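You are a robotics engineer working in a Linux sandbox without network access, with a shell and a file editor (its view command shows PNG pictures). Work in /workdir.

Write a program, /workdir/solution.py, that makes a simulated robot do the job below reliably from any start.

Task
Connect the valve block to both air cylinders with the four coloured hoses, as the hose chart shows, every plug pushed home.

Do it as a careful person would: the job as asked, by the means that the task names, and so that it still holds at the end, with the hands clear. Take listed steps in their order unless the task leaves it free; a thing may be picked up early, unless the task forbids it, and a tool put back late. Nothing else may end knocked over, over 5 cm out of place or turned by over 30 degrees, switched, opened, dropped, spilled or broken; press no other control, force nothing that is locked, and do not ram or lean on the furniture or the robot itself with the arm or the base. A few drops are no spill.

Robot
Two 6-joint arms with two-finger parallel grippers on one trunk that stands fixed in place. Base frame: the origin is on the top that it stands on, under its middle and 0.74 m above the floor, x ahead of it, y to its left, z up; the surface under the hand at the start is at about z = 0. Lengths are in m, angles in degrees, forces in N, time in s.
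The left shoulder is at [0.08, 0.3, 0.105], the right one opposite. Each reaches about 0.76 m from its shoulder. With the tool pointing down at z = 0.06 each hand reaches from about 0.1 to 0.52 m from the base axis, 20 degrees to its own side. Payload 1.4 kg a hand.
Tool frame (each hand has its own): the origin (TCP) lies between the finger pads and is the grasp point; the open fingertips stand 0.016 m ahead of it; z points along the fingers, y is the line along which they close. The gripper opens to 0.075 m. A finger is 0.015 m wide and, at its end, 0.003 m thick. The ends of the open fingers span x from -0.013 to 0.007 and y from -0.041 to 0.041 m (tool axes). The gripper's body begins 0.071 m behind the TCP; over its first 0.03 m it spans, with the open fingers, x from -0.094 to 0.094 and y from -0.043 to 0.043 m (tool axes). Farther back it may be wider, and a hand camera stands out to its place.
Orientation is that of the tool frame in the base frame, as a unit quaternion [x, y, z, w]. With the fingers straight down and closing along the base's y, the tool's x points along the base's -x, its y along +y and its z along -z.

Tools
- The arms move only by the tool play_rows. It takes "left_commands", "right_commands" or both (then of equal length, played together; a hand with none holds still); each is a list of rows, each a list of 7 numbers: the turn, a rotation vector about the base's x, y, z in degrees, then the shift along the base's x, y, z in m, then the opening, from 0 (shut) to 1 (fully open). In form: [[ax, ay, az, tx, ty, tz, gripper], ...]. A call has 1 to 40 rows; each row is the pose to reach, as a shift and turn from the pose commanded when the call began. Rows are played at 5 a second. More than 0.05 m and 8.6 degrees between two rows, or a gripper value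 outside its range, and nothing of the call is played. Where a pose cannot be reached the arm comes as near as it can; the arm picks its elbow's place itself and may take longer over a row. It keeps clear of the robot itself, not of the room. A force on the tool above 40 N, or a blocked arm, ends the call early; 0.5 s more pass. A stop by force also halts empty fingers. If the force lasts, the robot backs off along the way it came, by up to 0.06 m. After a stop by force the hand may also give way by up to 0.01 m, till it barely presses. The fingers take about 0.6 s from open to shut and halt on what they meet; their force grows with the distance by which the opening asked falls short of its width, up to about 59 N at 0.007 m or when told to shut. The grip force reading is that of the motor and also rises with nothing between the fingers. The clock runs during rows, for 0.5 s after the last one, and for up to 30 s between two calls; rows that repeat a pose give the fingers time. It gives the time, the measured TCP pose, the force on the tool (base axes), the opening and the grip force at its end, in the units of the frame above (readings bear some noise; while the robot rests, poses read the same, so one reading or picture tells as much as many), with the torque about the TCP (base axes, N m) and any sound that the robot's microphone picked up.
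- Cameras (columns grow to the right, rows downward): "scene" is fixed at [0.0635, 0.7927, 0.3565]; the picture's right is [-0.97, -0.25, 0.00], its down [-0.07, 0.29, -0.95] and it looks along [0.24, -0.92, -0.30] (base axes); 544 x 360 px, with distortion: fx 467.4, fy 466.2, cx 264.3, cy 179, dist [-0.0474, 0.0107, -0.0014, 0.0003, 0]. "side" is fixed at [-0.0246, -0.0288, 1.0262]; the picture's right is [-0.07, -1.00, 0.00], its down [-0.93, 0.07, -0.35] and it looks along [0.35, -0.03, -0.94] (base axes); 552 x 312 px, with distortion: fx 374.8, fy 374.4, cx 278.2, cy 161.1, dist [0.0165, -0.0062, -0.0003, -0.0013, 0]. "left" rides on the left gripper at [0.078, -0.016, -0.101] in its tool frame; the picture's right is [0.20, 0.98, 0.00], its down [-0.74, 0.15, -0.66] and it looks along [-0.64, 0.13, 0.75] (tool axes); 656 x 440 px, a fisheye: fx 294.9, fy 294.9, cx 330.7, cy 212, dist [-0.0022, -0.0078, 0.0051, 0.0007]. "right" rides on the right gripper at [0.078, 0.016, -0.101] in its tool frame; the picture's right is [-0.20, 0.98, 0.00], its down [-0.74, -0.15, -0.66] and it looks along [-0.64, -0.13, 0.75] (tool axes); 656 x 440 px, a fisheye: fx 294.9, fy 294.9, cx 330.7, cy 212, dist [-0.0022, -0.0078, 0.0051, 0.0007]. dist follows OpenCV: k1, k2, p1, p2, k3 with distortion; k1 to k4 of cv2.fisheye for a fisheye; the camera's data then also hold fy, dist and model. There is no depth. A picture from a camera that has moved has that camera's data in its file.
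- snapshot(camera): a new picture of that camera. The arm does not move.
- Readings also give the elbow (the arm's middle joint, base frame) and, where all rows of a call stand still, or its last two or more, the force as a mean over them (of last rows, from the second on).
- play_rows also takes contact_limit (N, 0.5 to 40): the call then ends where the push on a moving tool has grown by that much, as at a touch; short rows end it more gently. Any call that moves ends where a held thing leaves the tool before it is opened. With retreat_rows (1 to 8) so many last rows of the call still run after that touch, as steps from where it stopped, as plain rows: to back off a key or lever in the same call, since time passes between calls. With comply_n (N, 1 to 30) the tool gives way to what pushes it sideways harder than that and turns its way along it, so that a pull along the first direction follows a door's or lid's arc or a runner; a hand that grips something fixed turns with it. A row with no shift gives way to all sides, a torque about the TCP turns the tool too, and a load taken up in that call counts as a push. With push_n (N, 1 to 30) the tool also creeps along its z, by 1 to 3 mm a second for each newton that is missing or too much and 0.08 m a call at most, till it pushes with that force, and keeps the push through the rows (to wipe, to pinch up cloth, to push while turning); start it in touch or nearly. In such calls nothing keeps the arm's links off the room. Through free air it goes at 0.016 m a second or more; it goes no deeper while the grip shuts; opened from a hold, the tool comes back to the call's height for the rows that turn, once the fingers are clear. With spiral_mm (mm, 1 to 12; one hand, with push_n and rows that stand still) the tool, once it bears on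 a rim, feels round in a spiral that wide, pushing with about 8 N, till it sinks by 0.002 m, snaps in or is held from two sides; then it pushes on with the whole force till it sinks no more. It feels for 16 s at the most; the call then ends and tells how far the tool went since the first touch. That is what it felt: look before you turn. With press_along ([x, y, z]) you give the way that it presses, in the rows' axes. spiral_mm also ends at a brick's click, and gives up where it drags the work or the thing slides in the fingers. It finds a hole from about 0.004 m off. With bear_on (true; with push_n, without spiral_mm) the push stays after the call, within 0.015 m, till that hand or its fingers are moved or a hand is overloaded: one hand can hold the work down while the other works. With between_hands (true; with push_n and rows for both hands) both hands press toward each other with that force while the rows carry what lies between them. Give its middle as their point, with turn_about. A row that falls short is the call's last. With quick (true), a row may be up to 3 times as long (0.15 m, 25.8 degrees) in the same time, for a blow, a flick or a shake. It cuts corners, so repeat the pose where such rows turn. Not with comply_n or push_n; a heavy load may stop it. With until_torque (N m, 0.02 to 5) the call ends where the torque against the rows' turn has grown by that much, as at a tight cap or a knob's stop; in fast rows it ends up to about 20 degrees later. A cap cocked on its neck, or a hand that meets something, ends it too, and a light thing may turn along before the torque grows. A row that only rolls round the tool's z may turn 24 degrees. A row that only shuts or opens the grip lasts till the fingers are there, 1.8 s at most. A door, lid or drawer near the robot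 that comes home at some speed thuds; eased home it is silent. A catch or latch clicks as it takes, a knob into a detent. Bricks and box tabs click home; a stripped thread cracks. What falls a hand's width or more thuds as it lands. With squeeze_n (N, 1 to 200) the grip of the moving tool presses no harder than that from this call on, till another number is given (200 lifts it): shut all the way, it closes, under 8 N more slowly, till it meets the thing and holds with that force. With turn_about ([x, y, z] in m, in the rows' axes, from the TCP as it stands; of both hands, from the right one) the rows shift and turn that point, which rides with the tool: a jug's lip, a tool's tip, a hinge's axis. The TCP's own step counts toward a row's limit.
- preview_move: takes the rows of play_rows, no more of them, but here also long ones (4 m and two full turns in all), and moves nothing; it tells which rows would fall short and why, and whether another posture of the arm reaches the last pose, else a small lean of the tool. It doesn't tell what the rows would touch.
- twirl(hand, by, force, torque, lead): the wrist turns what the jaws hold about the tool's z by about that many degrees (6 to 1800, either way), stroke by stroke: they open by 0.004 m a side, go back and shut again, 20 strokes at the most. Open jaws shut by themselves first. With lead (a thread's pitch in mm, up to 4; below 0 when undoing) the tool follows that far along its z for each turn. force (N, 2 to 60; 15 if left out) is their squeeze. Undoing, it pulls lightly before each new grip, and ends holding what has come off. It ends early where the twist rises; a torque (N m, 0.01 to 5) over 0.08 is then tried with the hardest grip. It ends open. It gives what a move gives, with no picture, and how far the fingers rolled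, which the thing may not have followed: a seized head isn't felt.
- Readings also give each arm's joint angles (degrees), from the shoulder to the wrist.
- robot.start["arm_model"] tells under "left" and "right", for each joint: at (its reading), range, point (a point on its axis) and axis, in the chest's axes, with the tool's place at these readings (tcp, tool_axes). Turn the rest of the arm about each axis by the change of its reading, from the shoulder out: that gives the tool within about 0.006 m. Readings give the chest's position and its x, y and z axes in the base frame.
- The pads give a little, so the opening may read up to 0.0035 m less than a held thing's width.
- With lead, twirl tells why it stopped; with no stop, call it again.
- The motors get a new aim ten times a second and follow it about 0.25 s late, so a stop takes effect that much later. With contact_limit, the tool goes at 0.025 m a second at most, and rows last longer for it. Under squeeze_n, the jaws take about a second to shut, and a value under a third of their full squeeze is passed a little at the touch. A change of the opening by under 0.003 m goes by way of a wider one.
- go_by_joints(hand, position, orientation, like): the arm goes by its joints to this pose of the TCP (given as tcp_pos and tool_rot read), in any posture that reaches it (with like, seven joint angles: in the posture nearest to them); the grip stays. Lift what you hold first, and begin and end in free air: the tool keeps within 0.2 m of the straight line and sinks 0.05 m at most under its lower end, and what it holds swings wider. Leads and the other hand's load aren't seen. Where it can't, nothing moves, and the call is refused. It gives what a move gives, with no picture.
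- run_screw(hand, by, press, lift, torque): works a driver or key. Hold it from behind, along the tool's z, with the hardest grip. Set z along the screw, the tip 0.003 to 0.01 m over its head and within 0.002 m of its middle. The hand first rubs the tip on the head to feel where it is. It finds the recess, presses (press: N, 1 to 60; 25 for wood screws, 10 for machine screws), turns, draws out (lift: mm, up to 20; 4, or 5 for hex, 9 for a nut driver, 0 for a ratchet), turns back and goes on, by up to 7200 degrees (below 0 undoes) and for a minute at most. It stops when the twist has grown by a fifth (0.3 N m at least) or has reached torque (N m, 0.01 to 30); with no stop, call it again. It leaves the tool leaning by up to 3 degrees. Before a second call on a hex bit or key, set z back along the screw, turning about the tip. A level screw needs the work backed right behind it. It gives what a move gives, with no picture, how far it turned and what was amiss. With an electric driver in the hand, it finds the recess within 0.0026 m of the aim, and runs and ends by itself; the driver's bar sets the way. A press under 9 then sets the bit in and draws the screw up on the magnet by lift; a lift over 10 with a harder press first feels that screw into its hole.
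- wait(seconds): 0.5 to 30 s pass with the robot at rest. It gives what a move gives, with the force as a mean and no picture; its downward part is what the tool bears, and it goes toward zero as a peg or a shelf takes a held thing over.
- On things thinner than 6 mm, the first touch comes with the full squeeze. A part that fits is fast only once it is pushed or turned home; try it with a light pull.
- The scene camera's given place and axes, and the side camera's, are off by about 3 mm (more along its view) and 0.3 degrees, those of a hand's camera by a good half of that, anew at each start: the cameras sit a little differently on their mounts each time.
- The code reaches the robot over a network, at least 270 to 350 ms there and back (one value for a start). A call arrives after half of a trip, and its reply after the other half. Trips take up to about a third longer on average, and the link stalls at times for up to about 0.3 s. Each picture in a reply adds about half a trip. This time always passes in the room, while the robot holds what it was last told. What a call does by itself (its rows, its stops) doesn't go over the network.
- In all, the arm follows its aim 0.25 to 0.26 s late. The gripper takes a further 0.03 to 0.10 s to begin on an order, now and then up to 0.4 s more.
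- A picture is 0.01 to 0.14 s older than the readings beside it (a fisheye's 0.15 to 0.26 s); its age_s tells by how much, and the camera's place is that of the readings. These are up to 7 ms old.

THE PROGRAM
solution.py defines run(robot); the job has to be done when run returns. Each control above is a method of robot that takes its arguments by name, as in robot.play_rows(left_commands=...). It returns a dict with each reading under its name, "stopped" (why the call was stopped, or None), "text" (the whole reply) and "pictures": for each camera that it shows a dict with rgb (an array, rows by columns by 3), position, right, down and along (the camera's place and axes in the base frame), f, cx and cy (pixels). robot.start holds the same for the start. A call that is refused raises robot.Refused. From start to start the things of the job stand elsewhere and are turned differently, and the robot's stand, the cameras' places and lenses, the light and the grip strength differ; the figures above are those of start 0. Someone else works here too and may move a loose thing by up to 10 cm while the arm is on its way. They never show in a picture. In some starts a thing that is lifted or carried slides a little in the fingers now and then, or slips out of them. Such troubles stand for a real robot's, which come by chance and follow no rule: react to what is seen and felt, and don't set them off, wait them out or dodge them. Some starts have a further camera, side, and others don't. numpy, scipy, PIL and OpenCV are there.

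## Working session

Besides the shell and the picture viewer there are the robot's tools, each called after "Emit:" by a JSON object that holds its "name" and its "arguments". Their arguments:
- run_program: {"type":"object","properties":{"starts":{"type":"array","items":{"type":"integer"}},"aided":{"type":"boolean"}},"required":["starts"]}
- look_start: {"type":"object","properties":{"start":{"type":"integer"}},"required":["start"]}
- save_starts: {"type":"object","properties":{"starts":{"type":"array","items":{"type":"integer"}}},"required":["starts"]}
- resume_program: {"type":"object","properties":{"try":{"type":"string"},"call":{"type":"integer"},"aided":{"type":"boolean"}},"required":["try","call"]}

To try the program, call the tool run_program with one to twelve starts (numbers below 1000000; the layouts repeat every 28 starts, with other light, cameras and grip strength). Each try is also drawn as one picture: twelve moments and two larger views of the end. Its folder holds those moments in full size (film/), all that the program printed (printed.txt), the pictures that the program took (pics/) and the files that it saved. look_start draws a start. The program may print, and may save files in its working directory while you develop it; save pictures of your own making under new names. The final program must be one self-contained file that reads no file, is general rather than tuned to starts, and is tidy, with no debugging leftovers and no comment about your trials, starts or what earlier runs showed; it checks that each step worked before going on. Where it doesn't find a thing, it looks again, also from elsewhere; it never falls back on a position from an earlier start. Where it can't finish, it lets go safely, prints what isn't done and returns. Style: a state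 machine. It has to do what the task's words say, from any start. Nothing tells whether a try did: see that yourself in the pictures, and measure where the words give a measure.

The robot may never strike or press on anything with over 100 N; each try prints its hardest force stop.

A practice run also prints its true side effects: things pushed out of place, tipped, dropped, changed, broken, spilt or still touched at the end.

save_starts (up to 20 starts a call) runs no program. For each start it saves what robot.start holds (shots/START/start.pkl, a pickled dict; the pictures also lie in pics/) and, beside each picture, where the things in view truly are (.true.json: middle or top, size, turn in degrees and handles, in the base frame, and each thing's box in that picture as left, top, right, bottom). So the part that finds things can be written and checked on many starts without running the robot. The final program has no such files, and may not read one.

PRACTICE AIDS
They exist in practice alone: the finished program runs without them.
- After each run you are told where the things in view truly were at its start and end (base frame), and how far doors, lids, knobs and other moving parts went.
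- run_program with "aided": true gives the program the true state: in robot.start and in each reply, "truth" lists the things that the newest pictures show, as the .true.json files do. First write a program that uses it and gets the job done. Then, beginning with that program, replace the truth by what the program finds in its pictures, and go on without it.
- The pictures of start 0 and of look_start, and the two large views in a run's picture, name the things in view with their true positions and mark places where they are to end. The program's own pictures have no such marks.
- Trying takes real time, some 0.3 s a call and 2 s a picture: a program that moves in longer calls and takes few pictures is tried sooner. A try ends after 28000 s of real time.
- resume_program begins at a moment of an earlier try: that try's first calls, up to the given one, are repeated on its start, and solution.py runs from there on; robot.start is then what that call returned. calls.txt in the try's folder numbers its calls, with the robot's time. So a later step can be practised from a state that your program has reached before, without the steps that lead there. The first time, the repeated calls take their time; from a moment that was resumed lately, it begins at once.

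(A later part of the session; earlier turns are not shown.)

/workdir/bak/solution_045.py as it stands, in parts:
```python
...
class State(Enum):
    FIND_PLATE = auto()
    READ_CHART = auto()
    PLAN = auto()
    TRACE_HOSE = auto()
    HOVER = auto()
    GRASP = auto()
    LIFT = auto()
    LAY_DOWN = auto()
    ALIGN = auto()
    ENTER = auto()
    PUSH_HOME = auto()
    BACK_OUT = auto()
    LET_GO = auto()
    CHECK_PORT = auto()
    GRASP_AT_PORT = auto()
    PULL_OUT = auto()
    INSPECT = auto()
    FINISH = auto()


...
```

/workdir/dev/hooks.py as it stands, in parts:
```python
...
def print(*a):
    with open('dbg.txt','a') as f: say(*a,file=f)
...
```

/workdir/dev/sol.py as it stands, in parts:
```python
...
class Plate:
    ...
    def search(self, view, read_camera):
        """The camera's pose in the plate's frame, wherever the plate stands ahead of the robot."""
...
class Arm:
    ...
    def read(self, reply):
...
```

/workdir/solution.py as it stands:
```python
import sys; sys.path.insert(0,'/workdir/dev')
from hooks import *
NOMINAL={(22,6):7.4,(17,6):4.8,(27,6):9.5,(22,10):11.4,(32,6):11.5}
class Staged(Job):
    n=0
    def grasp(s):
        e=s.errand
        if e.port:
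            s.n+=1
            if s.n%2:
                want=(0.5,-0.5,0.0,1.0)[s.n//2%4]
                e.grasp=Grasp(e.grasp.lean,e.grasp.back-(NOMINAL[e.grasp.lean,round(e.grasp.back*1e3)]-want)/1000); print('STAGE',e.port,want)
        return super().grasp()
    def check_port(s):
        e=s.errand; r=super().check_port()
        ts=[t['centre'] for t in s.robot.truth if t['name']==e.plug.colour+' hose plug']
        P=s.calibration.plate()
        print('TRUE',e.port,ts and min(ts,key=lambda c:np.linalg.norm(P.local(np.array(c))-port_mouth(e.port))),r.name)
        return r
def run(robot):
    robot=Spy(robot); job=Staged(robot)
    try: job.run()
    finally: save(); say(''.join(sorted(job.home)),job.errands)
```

Emit:
{"name": "run_program", "arguments": {"starts": [3054,3053,3051,3055,3058,3050], "aided": true}}

```text
start 3054: the program ran to its end; ended at 2256 s after 1124 calls; force stops 0; side effects: none; picture: runs/051_start3054/film.png
truly, at the start (base frame, m): yellow air hose middle [0.261, 0.265, 0.003]; yellow hose plug middle [0.363, 0.312, 0.008], turned -86.0 degrees; yellow hose plug middle [0.369, 0.232, 0.008], turned -86.0 degrees; blue air hose middle [0.218, 0.085, 0.003]; blue hose plug middle [0.315, 0.142, 0.008], turned -80.0 degrees; blue hose plug middle [0.329, 0.064, 0.008], turned -80.0 degrees; black air hose middle [0.193, -0.041, 0.003]; black hose plug middle [0.303, -0.016, 0.008], turned -98.0 degrees; black hose plug middle [0.291, -0.095, 0.008], turned -98.0 degrees; red air hose middle [0.179, -0.26, 0.003]; red hose plug middle [0.236, -0.163, 0.008], turned -51.0 degrees; red hose plug middle [0.286, -0.225, 0.008], turned -51.0 degrees; small yellow cylinder middle [0.31, 0.385, 0.035],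 turned -83.0 degrees; small yellow cylinder middle [0.385, 0.475, 0.035], turned -88.0 degrees; small yellow cylinder middle [0.215, 0.385, 0.035], turned -96.0 degrees; small yellow cylinder middle [0.29, 0.475, 0.035], turned -93.0 degrees
truly, at the end (base frame, m): yellow air hose middle [0.307, -0.116, 0.022]; yellow hose plug middle [0.398, -0.008, 0.036], turned -90.0 degrees; yellow hose plug middle [0.397, -0.215, 0.036], turned -90.0 degrees; blue air hose middle [0.306, 0.131, 0.018]; blue hose plug middle [0.398, 0.235, 0.036], turned -89.0 degrees; blue hose plug middle [0.398, 0.028, 0.036], turned -90.0 degrees; black air hose middle [0.296, -0.08, 0.017]; black hose plug middle [0.398, -0.044, 0.036], turned -90.0 degrees; black hose plug middle [0.398, -0.135, 0.036], turned -90.0 degrees; red air hose middle [0.296, 0.121, 0.019]; red hose plug middle [0.398, 0.155, 0.036], turned -90.0 degrees; red hose plug middle [0.398, 0.064, 0.036], turned -91.0 degrees; small yellow cylinder middle [0.215, 0.385, 0.035], turned -96.0 degrees; small yellow cylinder middle [0.31, 0.385, 0.035], turned -83.0 degrees; small yellow cylinder middle [0.195, 0.475, 0.035], turned -86.0 degrees; small yellow cylinder middle [0.29, 0.475, 0.035], turned -93.0 degrees
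1234ABCD 25

start 3053: the program ran to its end; ended at 1814 s after 865 calls; force stops 0; side effects: none; picture: runs/051_start3053/film.png
truly, at the start (base frame, m): yellow air hose middle [0.175, 0.202, 0.003]; yellow hose plug middle [0.279, 0.245, 0.008], turned -88.0 degrees; yellow hose plug middle [0.281, 0.165, 0.008], turned -88.0 degrees; blue air hose middle [0.156, -0.039, 0.003]; blue hose plug middle [0.261, 0.004, 0.008], turned -89.0 degrees; blue hose plug middle [0.262, -0.079, 0.008], turned -90.0 degrees; black air hose middle [0.246, 0.036, 0.003]; black hose plug middle [0.357, 0.057, 0.008], turned -100.0 degrees; black hose plug middle [0.343, -0.022, 0.008], turned -100.0 degrees; red air hose middle [0.17, -0.218, 0.003]; red hose plug middle [0.254, -0.142, 0.008], turned -69.0 degrees; red hose plug middle [0.283, -0.217, 0.008], turned -69.0 degrees; small yellow cylinder middle [0.31, 0.385, 0.035], turned -83.0 degrees; small yellow cylinder middle [0.385, 0.475, 0.035], turned -88.0 degrees; small yellow cylinder middle [0.215, 0.385, 0.035], turned -96.0 degrees; small yellow cylinder middle [0.29, 0.475, 0.035], turned -93.0 degrees
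truly, at the end (base frame, m): yellow air hose middle [0.308, -0.105, 0.017]; yellow hose plug middle [0.398, -0.008, 0.036], turned -90.0 degrees; yellow hose plug middle [0.398, -0.215, 0.036], turned -89.0 degrees; blue air hose middle [0.306, 0.133, 0.018]; blue hose plug middle [0.398, 0.235, 0.036], turned -90.0 degrees; blue hose plug middle [0.398, 0.028, 0.036], turned -91.0 degrees; black air hose middle [0.296, -0.084, 0.035]; black hose plug middle [0.398, -0.044, 0.036], turned -90.0 degrees; black hose plug middle [0.398, -0.135, 0.036], turned 90.0 degrees; red air hose middle [0.295, 0.104, 0.018]; red hose plug middle [0.397, 0.155, 0.036], turned -90.0 degrees; red hose plug middle [0.398, 0.064, 0.036], turned -90.0 degrees; small yellow cylinder middle [0.215, 0.385, 0.035], turned -96.0 degrees; small yellow cylinder middle [0.31, 0.385, 0.035], turned -83.0 degrees; small yellow cylinder middle [0.195, 0.475, 0.035], turned -86.0 degrees; small yellow cylinder middle [0.29, 0.475, 0.035], turned -93.0 degrees
1234ABCD 25

start 3051: the program ran to its end; ended at 1869 s after 928 calls; force stops 0; side effects: none; picture: runs/051_start3051/film.png
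truly, at the start (base frame, m): yellow air hose middle [0.188, 0.254, 0.003]; yellow hose plug middle [0.301, 0.259, 0.008], turned -109.0 degrees; yellow hose plug middle [0.275, 0.183, 0.008], turned -109.0 degrees; blue air hose middle [0.169, 0.079, 0.003]; blue hose plug middle [0.272, 0.125, 0.008], turned -87.0 degrees; blue hose plug middle [0.276, 0.045, 0.008], turned -87.0 degrees; black air hose middle [0.223, -0.048, 0.003]; black hose plug middle [0.331, -0.017, 0.008], turned -95.0 degrees; black hose plug middle [0.325, -0.096, 0.008], turned -95.0 degrees; red air hose middle [0.221, -0.271, 0.003]; red hose plug middle [0.298, -0.188, 0.008], turned -64.0 degrees; red hose plug middle [0.333, -0.26, 0.008], turned -64.0 degrees; small yellow cylinder middle [0.31, 0.385, 0.035], turned -83.0 degrees; small yellow cylinder middle [0.385, 0.475, 0.035], turned -88.0 degrees; small yellow cylinder middle [0.215, 0.385, 0.035], turned -96.0 degrees; small yellow cylinder middle [0.29, 0.475, 0.035], turned -93.0 degrees
truly, at the end (base frame, m): yellow air hose middle [0.306, -0.106, 0.024]; yellow hose plug middle [0.398, -0.008, 0.036], turned -90.0 degrees; yellow hose plug middle [0.398, -0.215, 0.036], turned -90.0 degrees; blue air hose middle [0.306, 0.131, 0.018]; blue hose plug middle [0.398, 0.235, 0.036], turned -90.0 degrees; blue hose plug middle [0.398, 0.028, 0.036], turned -90.0 degrees; black air hose middle [0.295, -0.096, 0.017]; black hose plug middle [0.398, -0.044, 0.036], turned -90.0 degrees; black hose plug middle [0.398, -0.135, 0.036], turned -90.0 degrees; red air hose middle [0.295, 0.101, 0.019]; red hose plug middle [0.398, 0.155, 0.036], turned -91.0 degrees; red hose plug middle [0.398, 0.064, 0.036], turned -90.0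 degrees; small yellow cylinder middle [0.215, 0.385, 0.035], turned -96.0 degrees; small yellow cylinder middle [0.31, 0.385, 0.035], turned -83.0 degrees; small yellow cylinder middle [0.195, 0.475, 0.035], turned -86.0 degrees; small yellow cylinder middle [0.29, 0.475, 0.035], turned -93.0 degrees
1234ABCD 24

start 3055: the program ran to its end; ended at 3877 s after 1924 calls; force stops 0; side effects: none; picture: runs/051_start3055/film.png
truly, at the start (base frame, m): yellow air hose middle [0.176, 0.265, 0.003]; yellow hose plug middle [0.289, 0.273, 0.008], turned -107.0 degrees; yellow hose plug middle [0.266, 0.197, 0.008], turned -107.0 degrees; blue air hose middle [0.199, 0.099, 0.003]; blue hose plug middle [0.308, 0.121, 0.008], turned -99.0 degrees; blue hose plug middle [0.297, 0.034, 0.008], turned -104.0 degrees; black air hose middle [0.252, 0.021, 0.004]; black hose plug middle [0.362, 0.039, 0.007], turned -105.0 degrees; black hose plug middle [0.348, -0.041, 0.007], turned -100.0 degrees; red air hose middle [0.226, -0.27, 0.003]; red hose plug middle [0.306, -0.191, 0.008], turned -66.0 degrees; red hose plug middle [0.338, -0.264, 0.008], turned -66.0 degrees; small yellow cylinder middle [0.31, 0.385, 0.035], turned -83.0 degrees; small yellow cylinder middle [0.385, 0.475, 0.035], turned -88.0 degrees; small yellow cylinder middle [0.215, 0.385, 0.035], turned -96.0 degrees; small yellow cylinder middle [0.29, 0.475, 0.035], turned -93.0 degrees
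truly, at the end (base frame, m): yellow air hose middle [0.139, 0.273, 0.004]; yellow hose plug middle [0.262, 0.233, 0.008], turned -120.0 degrees; yellow hose plug middle [0.158, 0.164, 0.008], turned -140.0 degrees; blue air hose middle [0.306, 0.132, 0.021]; blue hose plug middle [0.396, 0.235, 0.036], turned -89.0 degrees; blue hose plug middle [0.397, 0.028, 0.036], turned -91.0 degrees; black air hose middle [0.295, -0.083, 0.019]; black hose plug middle [0.398, -0.044, 0.036], turned -90.0 degrees; black hose plug middle [0.398, -0.135, 0.036], turned -90.0 degrees; red air hose middle [0.269, 0.113, 0.013]; red hose plug middle [0.332, 0.151, 0.008], turned -109.0 degrees; red hose plug middle [0.397, 0.064, 0.036], turned -91.0 degrees; small yellow cylinder middle [0.215, 0.385, 0.035], turned -96.0 degrees; small yellow cylinder middle [0.31, 0.385, 0.035], turned -83.0 degrees; small yellow cylinder middle [0.195, 0.475, 0.035], turned -86.0 degrees; small yellow cylinder middle [0.29, 0.475, 0.035], turned -93.0 degrees
Not done: the red hose is not home in port 1.
Not done: the red hose is not home in port B.
Not done: the yellow hose is not home in port 3.
Not done: the yellow hose is not home in port D.
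24AC 50

start 3058: the program ran to its end; ended at 2654 s after 1319 calls; force stops 0; side effects: none; picture: runs/051_start3058/film.png
truly, at the start (base frame, m): yellow air hose middle [0.243, 0.146, 0.003]; yellow hose plug middle [0.357, 0.159, 0.008], turned -104.0 degrees; yellow hose plug middle [0.333, 0.082, 0.008], turned -102.0 degrees; blue air hose middle [0.219, 0.08, 0.004]; blue hose plug middle [0.325, 0.119, 0.007], turned -90.0 degrees; blue hose plug middle [0.325, 0.039, 0.007], turned -90.0 degrees; black air hose middle [0.242, -0.035, 0.003]; black hose plug middle [0.354, -0.04, 0.008], turned -113.0 degrees; black hose plug middle [0.323, -0.113, 0.008], turned -113.0 degrees; red air hose middle [0.233, -0.225, 0.003]; red hose plug middle [0.327, -0.163, 0.008], turned -77.0 degrees; red hose plug middle [0.345, -0.241, 0.008], turned -77.0 degrees; small yellow cylinder middle [0.31, 0.385, 0.035], turned -83.0 degrees; small yellow cylinder middle [0.385, 0.475, 0.035], turned -88.0 degrees; small yellow cylinder middle [0.215, 0.385, 0.035], turned -96.0 degrees; small yellow cylinder middle [0.29, 0.475, 0.035], turned -93.0 degrees
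truly, at the end (base frame, m): yellow air hose middle [0.306, -0.115, 0.021]; yellow hose plug middle [0.398, -0.008, 0.036], turned -90.0 degrees; yellow hose plug middle [0.398, -0.215, 0.036], turned -91.0 degrees; blue air hose middle [0.309, 0.126, 0.017]; blue hose plug middle [0.397, 0.235, 0.036], turned -89.0 degrees; blue hose plug middle [0.397, 0.028, 0.036], turned -89.0 degrees; black air hose middle [0.294, -0.089, 0.017]; black hose plug middle [0.398, -0.044, 0.036], turned -90.0 degrees; black hose plug middle [0.398, -0.135, 0.036], turned -90.0 degrees; red air hose middle [0.296, 0.122, 0.018]; red hose plug middle [0.397, 0.155, 0.036], turned -90.0 degrees; red hose plug middle [0.398, 0.064, 0.036], turned -89.0 degrees; small yellow cylinder middle [0.215, 0.385, 0.035], turned -96.0 degrees; small yellow cylinder middle [0.31, 0.385, 0.035], turned -83.0 degrees; small yellow cylinder middle [0.195, 0.475, 0.035], turned -86.0 degrees; small yellow cylinder middle [0.29, 0.475, 0.035], turned -93.0 degrees
1234ABCD 44

start 3050: the program ran to its end; ended at 1627 s after 773 calls; force stops 0; side effects: none; picture: runs/051_start3050/film.png
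truly, at the start (base frame, m): yellow air hose middle [0.193, 0.24, 0.003]; yellow hose plug middle [0.302, 0.269, 0.008], turned -96.0 degrees; yellow hose plug middle [0.294, 0.19, 0.008], turned -96.0 degrees; blue air hose middle [0.166, 0.024, 0.004]; blue hose plug middle [0.279, 0.023, 0.007], turned -111.0 degrees; blue hose plug middle [0.251, -0.051, 0.007], turned -112.0 degrees; black air hose middle [0.198, -0.025, 0.003]; black hose plug middle [0.311, -0.037, 0.008], turned -117.0 degrees; black hose plug middle [0.275, -0.108, 0.008], turned -117.0 degrees; red air hose middle [0.198, -0.263, 0.003]; red hose plug middle [0.267, -0.175, 0.008], turned -59.0 degrees; red hose plug middle [0.308, -0.243, 0.008], turned -59.0 degrees; small yellow cylinder middle [0.31, 0.385, 0.035], turned -83.0 degrees; small yellow cylinder middle [0.385, 0.475, 0.035], turned -88.0 degrees; small yellow cylinder middle [0.215, 0.385, 0.035], turned -96.0 degrees; small yellow cylinder middle [0.29, 0.475, 0.035], turned -93.0 degrees
truly, at the end (base frame, m): yellow air hose middle [0.308, -0.104, 0.023]; yellow hose plug middle [0.397, -0.008, 0.036], turned -90.0 degrees; yellow hose plug middle [0.398, -0.215, 0.036], turned -89.0 degrees; blue air hose middle [0.306, 0.128, 0.019]; blue hose plug middle [0.398, 0.235, 0.036], turned -88.0 degrees; blue hose plug middle [0.398, 0.028, 0.036], turned -90.0 degrees; black air hose middle [0.295, -0.094, 0.018]; black hose plug middle [0.397, -0.044, 0.036], turned -89.0 degrees; black hose plug middle [0.398, -0.135, 0.036], turned -90.0 degrees; red air hose middle [0.296, 0.098, 0.019]; red hose plug middle [0.398, 0.155, 0.036], turned -90.0 degrees; red hose plug middle [0.398, 0.064, 0.036], turned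 -90.0 degrees; small yellow cylinder middle [0.215, 0.385, 0.035], turned -96.0 degrees; small yellow cylinder middle [0.31, 0.385, 0.035], turned -83.0 degrees; small yellow cylinder middle [0.195, 0.475, 0.035], turned -86.0 degrees; small yellow cylinder middle [0.29, 0.475, 0.035], turned -93.0 degrees
1234ABCD 25
```

```bash
cd /workdir; cp bak/solution_045.py solution.py; for s in 3054 3053 3051 3055 3058 3050; do echo "== $s"; grep -E "room|TRUE" runs/051_start$s/dbg.txt | sed 's/^ *//; s/, 0.036\]/]/; s/GRASP_AT_PORT/AGAIN/; s/TRUE//; s/room //' | tr '\n' ' ' | sed 's/PLAN/ok\n/g'; done
```

```text
== 3054
4 3.1mm  4 [0.398, -0.044] ok
 C 3.6mm  C [0.398, -0.135] ok
 2 3.3mm  2 [0.398, 0.028] ok
  A [0.396, 0.235] AGAIN A 5.2mm  A [0.398, 0.235] ok
 B 1.4mm  B [0.398, 0.155] AGAIN  B [0.398, 0.155] AGAIN  B [0.398, 0.155] AGAIN  B [0.398, 0.155] AGAIN  B [0.398, 0.155] AGAIN  B [0.398, 0.155] AGAIN  B [0.398, 0.155] AGAIN B 2.1mm  B [0.398, 0.155] AGAIN  B [0.398, 0.155] ok
 1 2.2mm  1 [0.398, 0.064] AGAIN  1 [0.398, 0.064] AGAIN  1 [0.398, 0.064] AGAIN 1 9.1mm  1 [0.398, 0.064] ok
 D 2.2mm  D [0.398, -0.215] AGAIN  D [0.398, -0.215] AGAIN  D [0.397, -0.215] AGAIN  D [0.397, -0.215] AGAIN  D [0.397, -0.215] AGAIN  D [0.398, -0.215] AGAIN  D [0.397, -0.215] AGAIN  D [0.398, -0.215] AGAIN  D [0.397, -0.215] ok
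 3 1.3mm  3 [0.396, -0.008] AGAIN  3 [0.397, -0.008] AGAIN  3 [0.398, -0.008] AGAIN  3 [0.397, -0.008] AGAIN 3 9.5mm  3 [0.398, -0.008] ok
  2 [0.398, 0.028] ok
  1 [0.398, 0.064] ok
  B [0.398, 0.155] ok
  A [0.398, 0.235] ok
  4 [0.398, -0.044] ok
  C [0.398, -0.135] ok
  D [0.397, -0.215] ok
 == 3053
C 1.3mm  C [0.398, -0.135] AGAIN  C [0.397, -0.135] AGAIN  C [0.397, -0.135] AGAIN C 7.0mm  C [0.398, -0.135] ok
 4 4.2mm  4 [0.398, -0.044] ok
 3 2.7mm  3 [0.398, -0.008] AGAIN 3 5.7mm  3 [0.398, -0.008] ok
  D [0.389, -0.214, 0.035] AGAIN D 7.7mm  D [0.398, -0.215] ok
 A 3.0mm  A [0.398, 0.235] ok
 2 0.3mm  2 [0.397, 0.028] AGAIN 2 6.2mm  2 [0.398, 0.028] ok
  B [0.381, 0.154, 0.008] AGAIN 1 1.5mm  1 [0.398, 0.064] AGAIN 1 5.0mm  1 [0.398, 0.064] ok
  2 [0.398, 0.028] ok
  3 [0.398, -0.008] ok
  4 [0.398, -0.044] ok
  C [0.398, -0.135] ok
  D [0.398, -0.215] ok
  B [0.362, 0.145, 0.008] ok
  B [0.397, 0.155] ok
  A [0.398, 0.235] ok
  1 [0.398, 0.064] ok
  2 [0.398, 0.028] ok
  3 [0.398, -0.008] ok
  4 [0.398, -0.044] ok
  C [0.398, -0.135] ok
  D [0.398, -0.215] ok
 == 3051
C 2.2mm  C [0.398, -0.135] AGAIN  C [0.398, -0.135] AGAIN C 3.0mm  C [0.398, -0.135] ok
 4 2.9mm  4 [0.398, -0.044] ok
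  2 [0.39, 0.028, 0.035] AGAIN 2 5.8mm  2 [0.398, 0.028] ok
 A 1.0mm  A [0.398, 0.235] AGAIN  A [0.397, 0.235] AGAIN  A [0.398, 0.235] AGAIN  A [0.398, 0.235] AGAIN  A [0.397, 0.235] AGAIN  A [0.397, 0.235] AGAIN  A [0.398, 0.235] AGAIN  A [0.398, 0.235] AGAIN  A [0.398, 0.235] ok
  1 [0.398, 0.064] ok
  B [0.395, 0.155] AGAIN B 5.8mm  B [0.398, 0.155] ok
 3 2.2mm  3 [0.398, -0.008] AGAIN 3 4.5mm  3 [0.398, -0.008] ok
  D [0.372, -0.216, 0.008] ok
 D 12.0mm  D [0.398, -0.215] ok
  C [0.398, -0.135] ok
  4 [0.398, -0.044] ok
  3 [0.398, -0.008] ok
  2 [0.398, 0.028] ok
  1 [0.398, 0.064] ok
  B [0.398, 0.155] ok
  A [0.398, 0.235] ok
 == 3055
4 3.1mm  4 [0.398, -0.044] ok
 C -0.2mm  C [0.398, -0.135] AGAIN  C [0.398, -0.135] AGAIN  C [0.397, -0.135] AGAIN  C [0.398, -0.135] AGAIN  C [0.398, -0.135] AGAIN  C [0.397, -0.135] AGAIN  C [0.398, -0.135] AGAIN  C [0.398, -0.135] AGAIN  C [0.398, -0.135] ok
 A -0.2mm  A [0.397, 0.235] AGAIN  A [0.397, 0.235] AGAIN  A [0.397, 0.235] AGAIN  A [0.398, 0.235] AGAIN  A [0.397, 0.235] AGAIN  A [0.398, 0.235] AGAIN  A [0.398, 0.235] AGAIN  A [0.398, 0.235] AGAIN  A [0.398, 0.235] ok
 2 1.9mm  2 [0.398, 0.028] AGAIN  2 [0.398, 0.028] AGAIN  2 [0.393, 0.029] AGAIN 2 7.8mm  2 [0.398, 0.028] AGAIN  2 [0.397, 0.028] AGAIN 2 7.7mm  2 [0.398, 0.028] AGAIN  2 [0.397, 0.028] ok
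  1 [0.395, 0.064] AGAIN  B [0.332, 0.152, 0.008] ok
  1 [0.395, 0.064] AGAIN 1 0.3mm  1 [0.396, 0.064] AGAIN  1 [0.396, 0.064] AGAIN  1 [0.397, 0.065] AGAIN  1 [0.396, 0.064, 0.035] AGAIN  1 [0.396, 0.064] AGAIN  1 [0.397, 0.065] AGAIN  1 [0.397, 0.064] ok
  2 [0.397, 0.028] ok
  3 [0.262, 0.233, 0.008] ok
  4 [0.398, -0.044] ok
  C [0.398, -0.135] ok
  D [0.158, 0.164, 0.008] ok
  B [0.332, 0.151, 0.008] ok
  A [0.396, 0.235] ok
 == 3058
2 3.5mm  2 [0.398, 0.028] ok
  A [0.397, 0.235] ok
 D 3.1mm  D [0.398, -0.215] ok
 3 7.3mm  3 [0.398, -0.008] ok
 4 0.4mm  4 [0.394, -0.044] AGAIN 4 8.0mm  4 [0.398, -0.044] ok
 C 2.9mm  C [0.398, -0.135] ok
 B 1.1mm  B [0.398, 0.155] AGAIN  B [0.398, 0.155] AGAIN  B [0.397, 0.155] AGAIN  B [0.398, 0.155] AGAIN  B [0.397, 0.155] AGAIN  B [0.398, 0.155] AGAIN  B [0.398, 0.155] AGAIN  B [0.397, 0.155] AGAIN  B [0.397, 0.155] ok
 1 9.3mm  1 [0.398, 0.064] ok
  3 [0.398, -0.008] ok
  2 [0.397, 0.028] ok
  4 [0.398, -0.044] ok
  C [0.398, -0.135] ok
  D [0.398, -0.215] ok
  B [0.397, 0.155] ok
  A [0.397, 0.235] ok
 == 3050
2 0.5mm  2 [0.397, 0.028] AGAIN 2 7.5mm  2 [0.398, 0.028] ok
  A [0.39, 0.234, 0.035] AGAIN A 7.8mm  A [0.398, 0.235] ok
 4 3.1mm  4 [0.398, -0.044] ok
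 C 6.6mm  C [0.398, -0.135] ok
 3 1.2mm  3 [0.398, -0.008] AGAIN D 3.1mm  D [0.398, -0.215] ok
 1 2.2mm  1 [0.398, 0.064] AGAIN  1 [0.397, 0.064] AGAIN  1 [0.398, 0.064] AGAIN 1 9.1mm  1 [0.398, 0.064] ok
 B 5.5mm  B [0.398, 0.155] ok
  A [0.398, 0.235] ok
  1 [0.398, 0.064] ok
  2 [0.398, 0.028] ok
  3 [0.397, -0.008] ok
  4 [0.397, -0.044] ok
  C [0.398, -0.135] ok
  D [0.398, -0.215] ok
 
```

```bash
cd /workdir; grep -v -E "look |LOOK|PLUGS" runs/051_start3055/dbg.txt | cut -c1-110 | sed 's/ call .*//' | sed -n 1,110p
```

```text
   chart {'red': ['B', '1'], 'yellow': ['3', 'D'], 'blue': ['A', '2'], 'black': ['4', 'C']}
   hover ([-60.6, -50.3, 7.5] -11.09 0.69) 2 [0.7, 0.9, 0.0]
STAGE C 0.5
   down [0.6, 0.3, -0.6]
   grip 13.4mm
   colour 1.09
   first fit 0.91 [9.1, -0.0, 7.4] -1.0mm
   hooked False
   held 0.90 [-0.2, 0.0, 0.0, 0.1, -0.2, 1.0]
   bad hold True
   hover ([-47.8, 26.2, 7.5] 4.48 0.72) 2 [-4.3, -0.3, 0.0]
   down [0.8, -1.0, -0.2]
   grip 13.4mm
   colour 1.23
   first fit 0.85 [2.7, -0.1, 10.0] -1.2mm
   hooked False
   held 0.85 [-0.6, 0.1, 0.1, 0.0, -0.1, 0.5]
   held 0.91 [-0.4, 0.1, 0.0, 0.1, -0.1, 0.8]
   tip [6.2, -0.0, -0.7]
   push 14 16.9mm True
   pull 8.6mm
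   room 4 3.1mm
   port 4 0.93 13.2mm
   snapped 4 True
TRUE 4 [0.398, -0.044, 0.036] PLAN
   hover ([-135.6, -148.3, 7.5] -50.67 0.77) 2 [0.3, 0.8, 0.0]
STAGE C -0.5
   down [0.0, -1.4, 0.6]
   grip 13.3mm
   colour 0.83
   first fit 0.92 [10.3, -0.1, 7.8] -0.7mm
   hooked False
   held 0.89 [-0.0, 0.0, -0.0, 0.1, -0.2, 1.0]
   bad hold True
   hover ([-179.5, -162.8, 7.5] -54.20 0.87) 2 [-0.5, -0.3, 0.0]
   down [1.0, 0.4, 1.6]
   grip 13.6mm
   colour 1.00
   first fit 0.92 [0.8, -0.3, 11.9] -0.6mm
   hooked False
   held 0.91 [-0.1, 0.0, 0.0, 0.0, -0.2, 0.4]
   held 0.96 [0.0, 0.0, -0.0, 0.0, -0.1, 0.3]
   tip [8.1, -0.3, -1.8]
   push 14 18.6mm True
   pull 11.0mm
   room C -0.2mm
   port C 0.98 13.2mm
   snapped C True
TRUE C [0.398, -0.135, 0.036] GRASP_AT_PORT
   grip 13.3mm
   colour 1.20
   first fit 0.81 [0.6, -0.1, 11.7] 2.5mm
   push 14 16.4mm False
   push 18 17.8mm False
   ## 138 286.2 stopped in row 4 (right hand): the arm was blocked; the commanded pose is now the measured one
   slipped 13.7mm
  EXC push_home Lost
  RESYNC True [-0.  -0.1 -0.8 -0.8  1.5  0.3]
   port C 1.02 13.4mm
   snapped C True
TRUE C [0.398, -0.135, 0.036] GRASP_AT_PORT
   grip 13.5mm
   free fit 0.68 0.80 [2.3, -0.2, -0.4, 0.1, -1.3, 3.5]
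   colour 1.23
   first fit 0.80 [-3.0, -0.5, 15.4] -2.3mm
   ## 149 306.9 stopped in row 8 (right hand): the arm was blocked; the commanded pose is now the measured one
   slipped 13.5mm
  EXC push_home Lost
  RESYNC True [-0.1 -0.5 -0.6 -1.   1.3  0.2]
   port C 0.96 13.0mm
   snapped C True
TRUE C [0.397, -0.135, 0.036] GRASP_AT_PORT
   grip 13.3mm
   colour 1.28
   first fit 0.72 [0.8, -0.1, 9.7] 2.9mm
   pulled 10.4mm
   push 14 15.6mm False
   push 18 17.0mm False
   ## 164 335.0 stopped in row 4 (right hand): the arm was blocked; the commanded pose is now the measured one
   slipped 13.3mm
  EXC push_home Lost
  RESYNC True [-0.1 -0.8 -0.6 -1.3  1.7 -0.2]
   port C 0.99 13.4mm
   snapped C True
TRUE C [0.398, -0.135, 0.036] GRASP_AT_PORT
   grip 13.6mm
   colour 1.30
   first fit 0.83 [-5.1, -0.5, 11.6] -0.5mm
   ## 175 355.6 stopped in row 8 (right hand): the arm was blocked; the commanded pose is now the measured one
   slipped 13.6mm
  EXC push_home Lost
  RESYNC True [-0.  -0.9 -0.6 -1.   1.7 -0.1]
   port C 0.99 13.4mm
   snapped C True
TRUE C [0.398, -0.135, 0.036] GRASP_AT_PORT
   grip 13.3mm
   colour 1.30
   first fit 0.67 [0.5, -0.4, 11.3] 0.0mm
   push 14 16.3mm False
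   ## 187 378.4 stopped in row 4 (right hand): the arm was blocked; the commanded pose is now the measured one
   slipped 13.3mm
  EXC push_home Lost
  RESYNC True [ 0.1 -1.  -0.4 -1.7  2.4 -0.4]
   port C 0.98 13.4mm
   snapped C True
TRUE C [0.397, -0.135, 0.036] GRASP_AT_PORT
   grip 13.6mm
   colour 1.28
   first fit 0.83 [-2.1, -0.1, 9.5] 1.0mm
   pulled 12.2mm
```

```bash
cd /workdir; cat > dev/rooms.py <<'E'
import sys,re,glob
for f in sorted(glob.glob(sys.argv[1])):
    print('==',f)
    cur=None
    def flush():
        if cur and any(k in cur for k in ('push','blk')): print('  ',cur)
    for l in open(f):
        l=l.strip()
        if l.startswith('DO '):
            flush(); m=re.search(r'DO (\w)\w+ .* (\S+/\S+/\S+) -> (\S+)',l); cur=' '.join(m.groups()) if m else None
        elif cur is None: continue
        elif l.startswith('STAGE'): cur+=' STAGED'
        elif l.startswith('first fit'):
            if 'fit' in cur: flush(); cur='     again'
            v=re.search(r'\[(.*?)\]',l).group(1).split(', '); cur+=' fit(%s,%s)'%(v[0],v[2])
        elif l.startswith('push '): cur+=' push'+l[5:].replace(' True','!').replace(' False','').replace('mm','').replace(' ',':')
        elif l.startswith('rock'): cur+=' rock'+'!'*('True' in l)
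        elif l.startswith('pulled'): cur+=' pulled'
        elif 'blocked' in l: cur+=' blk'+re.search(r'row (\d+)',l).group(1)
        elif l.startswith('room'): cur+=' room'+l.split()[2][:-2]
        elif l.startswith('port ') and 'seen' not in cur: cur+=' seen'+l.split()[3][:-2]
        elif l.startswith('TRUE') and 'true' not in cur and '[]' not in l: cur+=' true'+l.split()[2][1:-1]
    flush()
E
python3 dev/rooms.py 'runs/051_*/dbg.txt' | grep -v again; echo; grep -c blocked runs/0[34]*/dbg.txt runs/051*/dbg.txt | sed 's/runs.//; s/.dbg.txt//; s/start//' | tr '\n' ' '
```

```text
== runs/051_start3050/dbg.txt
   l 22/6/0 2 fit(4.8,10.6) push14:18.4! room0.5 seen12.2 true0.397
   l 22/6/0 A STAGED fit(6.3,8.8) push14:14.2 blk4 seen4.4 true0.39
   l 22/6/0 4 fit(2.1,10.6) push14:18.3! room3.1 seen13.0 true0.398
   r 22/10/0 C fit(-2.7,12.8) push14:19.2! room6.6 seen13.4 true0.398
   r 22/6/0 3 fit(2.7,10.7) push14:19.7! room1.2 seen13.6 true0.398
   r 22/6/0 D fit(1.1,12.2) push14:19.2! room3.1 seen13.6 true0.398
   l 22/6/0 1 fit(2.2,10.9) push14:18.2! room2.2 seen13.6 true0.398
   l 22/6/0 B fit(-1.9,12.4) push14:16.9! room5.5 seen13.6 true0.398
== runs/051_start3051/dbg.txt
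   r 22/6/0 C fit(2.5,10.4) push14:17.3! room2.2 seen13.2 true0.398
   r 22/6/0 4 fit(0.7,12.2) push14:19.2! room2.9 seen13.4 true0.398
   l 22/6/0 2 STAGED fit(7.5,9.0) push14:14.2 push18:14.9 push22:15.9 push14:14.7 rock push18:15.4 push22:16.5 seen4.4 true0.39
   l 22/6/0 A fit(1.2,11.5) push14:18.9! room1.0 seen13.6 true0.398
   l 22/6/0 1 fit(-1.8,13.7) blk7 seen13.2 true0.398
   l 22/6/0 B STAGED fit(7.2,10.5) push14:15.0 push18:16.2 blk4 seen10.6 true0.395
   r 22/6/0 3 fit(1.2,12.1) push14:19.4! room2.2 seen13.6 true0.398
   r 17/6/0 D STAGED fit(5.3,10.5) push14:13.0 push18:14.2 blk4 seenNo true0.372
   r 22/10/0 D fit(-3.5,12.1) push14:15.2! room12.0 seen13.4 true0.398
== runs/051_start3053/dbg.txt
   r 22/6/0 C fit(2.1,10.0) push14:18.2! room1.3 seen13.2 true0.398
   l 22/6/0 4 fit(1.0,11.1) push14:19.6! room4.2 seen13.2 true0.398
   r 22/6/0 3 fit(0.5,10.9) push14:19.3! room2.7 seen13.4 true0.398
   r 22/6/0 D STAGED fit(7.8,8.7) push14:15.7 blk4 seen4.4 true0.389
   l 22/6/0 A fit(1.6,11.0) push14:17.8! room3.0 seen13.4 true0.398
   l 22/6/0 2 STAGED fit(2.8,10.4) push14:19.4! room0.3 seen12.8 true0.397
   l 22/6/0 B fit(5.0,12.2) blk7 seen-5.0 true0.381
   l 22/6/0 1 fit(2.2,11.6) push14:19.3! room1.5 seen13.6 true0.398
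   l 22/6/0 B fit(-2.1,12.9) push14:15.7 blk4 seen13.2 true0.397
== runs/051_start3054/dbg.txt
   r 22/6/0 C STAGED fit(8.8,8.9) push14:12.8 rock push18:13.9 push22:14.8 push14:12.9 rock push18:14.0 push22:15.2 push14:13.1 rock push18:14.0 push22:14.9
   r 22/6/0 4 fit(1.5,12.1) push14:19.0! room3.1 seen13.2 true0.398
   r 22/6/0 C fit(0.9,12.6) push14:18.1! room3.6 seen13.4 true0.398
   l 22/6/0 2 fit(1.5,11.4) push14:17.1! room3.3 seen13.2 true0.398
   l 22/6/0 A STAGED fit(5.8,9.2) push14:15.4 push18:16.5 blk4 seen11.6 true0.396
   l 22/6/0 B fit(1.6,11.3) push14:18.2! room1.4 seen13.6 true0.398
   l 22/6/0 1 fit(2.2,11.5) push14:17.8! room2.2 seen13.6 true0.398
   r 22/6/0 3 STAGED fit(8.2,10.6) push14:14.0 push18:15.5 push22:17.6 push14:14.8 rock push18:15.8 push22:17.2 push14:14.7 rock push18:15.7 push22:16.9
   r 22/6/0 D fit(2.9,11.5) push14:17.9! room2.2 seen13.6 true0.398
   r 22/6/0 3 fit(4.0,12.1) push14:19.1! room1.3 seen12.2 true0.396
== runs/051_start3055/dbg.txt
   r 22/6/0 4 fit(2.7,10.0) push14:16.9! room3.1 seen13.2 true0.398
   r 17/6/0 C fit(0.8,11.9) push14:18.6! room-0.2 seen13.2 true0.398
   l 22/6/0 A STAGED fit(5.6,8.6) push14:16.2! room-0.2 seen12.8 true0.397
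   l 22/6/0 2 fit(1.7,11.0) push14:15.7 push18:20.9! room1.9 seen13.4 true0.398
   l 22/10/0 1 fit(-6.7,13.6) push14:13.6 rock push18:17.1 blk4 seen11.2 true0.395
== runs/051_start3058/dbg.txt
   r 22/6/0 2 fit(2.4,10.7) push14:17.5! room3.5 seen13.0 true0.398
   l 22/6/0 A fit(-0.9,12.0) push14:17.8 blk4 seen13.2 true0.397
   r 22/6/0 D fit(1.6,11.7) push14:18.0! room3.1 seen13.2 true0.398
   r 22/6/0 3 fit(-1.8,13.0) push14:18.0! room7.3 seen13.2 true0.398
   r 22/6/0 4 STAGED fit(7.6,9.1) push14:14.4 push18:15.4 push22:16.9 push14:14.4 rock push18:15.5 push22:16.7 push14:14.5 rock push18:15.9 push22:16.8 room0.4 seen9.2 true0.394
   r 17/6/0 C fit(0.6,13.9) push14:16.9! room2.9 seen13.2 true0.398
   l 22/6/0 B fit(1.7,13.1) push14:20.9! room1.1 seen13.6 true0.398
   r 22/6/0 1 fit(-0.7,13.2) push14:15.8! room9.3 seen13.0 true0.398

030_59:2 030_63:2 032_120:2 032_121:0 032_122:2 032_123:3 032_125:0 032_128:0 032_130:1 032_131:0 032_132:0 032_134:2 032_136:1 032_137:1 033_139:0 033_144:2 033_148:0 033_152:0 034_168:1 034_169:0 034_172:0 034_173:1 034_174:0 034_178:7 034_182:2 034_183:0 034_185:0 034_189:2 034_200:0 034_206:3 037_1:0 037_16:0 037_2022:0 037_2026:3 037_21:0 037_25:1 037_4:0 037_8:0 038_2103:0 038_2105:0 038_2106:0 038_2111:0 038_2112:1 038_2115:0 038_2116:0 038_2117:1 038_2122:1 038_2123:1 038_2124:0 038_2126:0 039_2100:1 039_2102:0 039_2106:0 039_2107:1 039_2109:0 039_2113:0 039_2114:1 039_2118:0 039_2119:0 039_2120:0 039_2127:1 039_2139:1 041_2026:0 041_206:0 041_2100:0 041_2123:4 041_2139:1 041_25:0 041_3028:0 041_3034:0 043_2123:0 044_13:1 044_2123:3 044_9:3 051_3050:3 051_3051:12 051_3053:5 051_3054:21 051_3055:24 051_3058:9 
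```

```bash
cd /workdir; for r in 032 033 034 037 038 039 041; do python3 dev/rooms.py "runs/${r}_*/dbg.txt"; done | grep -v -E "again|==" > /tmp/hist.txt; python3 - <<'E'
import re,numpy as np,collections,glob
rows=[]
for l in open('/tmp/hist.txt'):
    m=re.match(r'\s*(\w) (\S+) (\S) fit\((.*?),(.*?)\)(.*)',l)
    if not m: continue
    rest=m.group(6); seen=re.search(r'seen(-?[\d.]+)',rest)
    rows.append((m.group(2),float(m.group(4)),bool(re.match(r' push14:[\d.]+!',rest)),'!' in rest,'blk' in rest,float(seen.group(1)) if seen else np.nan))
print(len(rows))
for g,c in collections.Counter(r[0] for r in rows).items():
    R=np.array([r[1:] for r in rows if r[0]==g],float); print(g,c,'fit %.1f sd %.1f'%(R[:,0].mean(),R[:,0].std()),'first snap %.2f any %.2f blk %.2f'%tuple(R[:,1:4].mean(0)))
R=np.array([r[1:] for r in rows],float)
for lo,hi in ((-12,-5),(-5,-3),(-3,-1),(-1,1),(1,2),(2,3),(3,4),(4,12)):
    k=(R[:,0]>=lo)&(R[:,0]<hi)
    if k.any(): print(lo,hi,k.sum(),'first snap %.2f any %.2f blk %.2f'%tuple(R[k,1:4].mean(0)),'seen<12.9: %.2f'%np.mean(R[k,4]<12.9))
for pat in ('037','038','039','041','044','051'):
    c=collections.Counter()
    for f in glob.glob(f'/workdir/runs/{pat}_*/dbg.txt'):
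        t=open(f).read()
        for m in re.finditer(r'port (\w) [\d.]+ ([\d.]+)mm\n\s+snapped \w True',t): c[float(m.group(2))]+=1
    print(pat,sorted(c.items()))
E
```

```text
546
22/6/0 527 fit 1.4 sd 1.7 first snap 0.94 any 0.95 blk 0.04
17/6/0 9 fit -2.0 sd 5.2 first snap 0.67 any 0.78 blk 0.11
27/6/0 9 fit 1.8 sd 1.8 first snap 1.00 any 1.00 blk 0.00
22/10/0 1 fit -1.0 sd 0.0 first snap 1.00 any 1.00 blk 0.00
-12 -5 2 first snap 0.50 any 0.50 blk 0.00 seen<12.9: 0.00
-5 -3 4 first snap 1.00 any 1.00 blk 0.00 seen<12.9: 0.00
-3 -1 49 first snap 0.98 any 0.98 blk 0.02 seen<12.9: 0.06
-1 1 97 first snap 0.91 any 0.91 blk 0.08 seen<12.9: 0.08
1 2 184 first snap 0.97 any 0.97 blk 0.02 seen<12.9: 0.06
2 3 133 first snap 0.97 any 0.98 blk 0.02 seen<12.9: 0.08
3 4 54 first snap 0.94 any 0.94 blk 0.04 seen<12.9: 0.11
4 12 22 first snap 0.68 any 0.68 blk 0.23 seen<12.9: 0.41
037 []
038 []
039 []
041 [(12.4, 1), (12.6, 1), (12.8, 2), (13.0, 29), (13.2, 36), (13.4, 31), (13.6, 19)]
044 [(13.0, 1), (13.2, 6), (13.4, 15), (13.6, 22), (13.8, 1)]
051 [(9.0, 1), (11.8, 1), (12.0, 1), (12.2, 2), (12.6, 7), (12.8, 6), (13.0, 17), (13.2, 30), (13.4, 45), (13.6, 40), (13.8, 11), (14.0, 1)]
```

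```bash
cd /workdir; for f in runs/051_*/dbg.txt; do grep -B2 -E "TRUE . \[0.39[3456]" $f | grep -v '^--' | tr '\n' ' ' | sed 's/GRASP_AT_PORT/\n/g; s/PLAN/(ok)\n/g' | tr -s ' '; done; grep -h HEARD runs/051_*/dbg.txt | sort | cut -c1-80 | head; grep -v -E "look |LOOK|PLUGS" runs/051_start3055/dbg.txt | grep -E "^DO|EXC|STAGE|bad" | sed 's/ call .*//; s/DO //; s/  */ /g' | tr '\n' ';' | cut -c1-3800
```

```text
 port B 0.97 10.6mm snapped B False TRUE B [0.395, 0.155, 0.036] 
  port A 0.98 11.6mm snapped A False TRUE A [0.396, 0.235, 0.036] 
 port 3 0.99 12.2mm snapped 3 True TRUE 3 [0.396, -0.008, 0.036] 
  port 2 0.98 9.0mm snapped 2 True TRUE 2 [0.393, 0.029, 0.036] 
 port 1 0.97 11.2mm snapped 1 False TRUE 1 [0.395, 0.064, 0.036] 
 port 1 0.97 11.0mm snapped 1 False TRUE 1 [0.395, 0.064, 0.036] 
 port 1 0.97 12.0mm snapped 1 False TRUE 1 [0.396, 0.064, 0.036] 
 port 1 0.90 13.4mm snapped 1 True TRUE 1 [0.396, 0.064, 0.036] 
 port 1 0.95 11.8mm snapped 1 True TRUE 1 [0.396, 0.064, 0.035] 
 port 1 0.95 11.8mm snapped 1 False TRUE 1 [0.396, 0.064, 0.036] 
 port A 0.97 12.0mm snapped A True TRUE A [0.396, 0.235, 0.036] (ok)
  port 4 0.92 9.2mm snapped 4 False TRUE 4 [0.394, -0.044, 0.036] 
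    HEARD play_rows 1835 'heard: snap' stopped
   HEARD play_rows 202 'heard: snap' stopped
   HEARD play_rows 519 'heard: snap' stopped
   HEARD play_rows 845 'heard: snap' stopped
STAGE C 0.5; bad hold True;STAGE C -0.5; bad hold True; EXC push_home Lost; EXC push_home Lost; EXC push_home Lost; EXC push_home Lost; EXC push_home Lost; EXC push_home Lost; EXC push_home Lost; EXC push_home Lost;STAGE A 0.0; EXC push_home Lost; EXC push_home Lost; EXC push_home Lost; EXC push_home Lost; EXC push_home Lost; EXC push_home Lost; EXC push_home Lost; EXC push_home Lost; EXC push_home Lost; EXC push_home Lost; EXC push_home Lost; EXC push_home Lost; EXC lay_down Lost;STAGE B 1.0; EXC lift Lost; EXC lay_down Lost;STAGE 1 0.5; EXC grasp Lost; EXC align Lost;STAGE B -0.5; EXC grasp Lost;STAGE B 0.0; EXC align Lost; EXC align Lost;STAGE 1 1.0; bad hold True; EXC lay_down Lost;STAGE B 0.5; bad hold True; EXC align Lost;STAGE B -0.5; EXC back_out Lost;STAGE B 0.0; EXC align Lost; EXC enter Lost;STAGE 1 1.0; EXC align Lost; EXC push_home Lost; EXC grasp_at_port Lost;STAGE B 0.5; EXC grasp Lost; EXC lift Lost;STAGE B -0.5; EXC lift Lost; EXC enter Lost;STAGE B 0.0; EXC grasp Lost;STAGE B 1.0; EXC grasp Lost; EXC grasp Lost; EXC lay_down Lost;STAGE B 0.5; EXC grasp Lost; EXC grasp Lost;STAGE B -0.5; EXC lift Lost; EXC align Lost;STAGE B 0.0; EXC align Lost; EXC back_out Lost; EXC lift Lost; EXC lift Lost;TUG none yellow;STAGE B 1.0; EXC enter Lost; EXC push_home Lost; EXC push_home Lost; EXC grasp_at_port Lost; EXC grasp_at_port Lost; EXC push_home Lost; EXC grasp_at_port Lost;
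```

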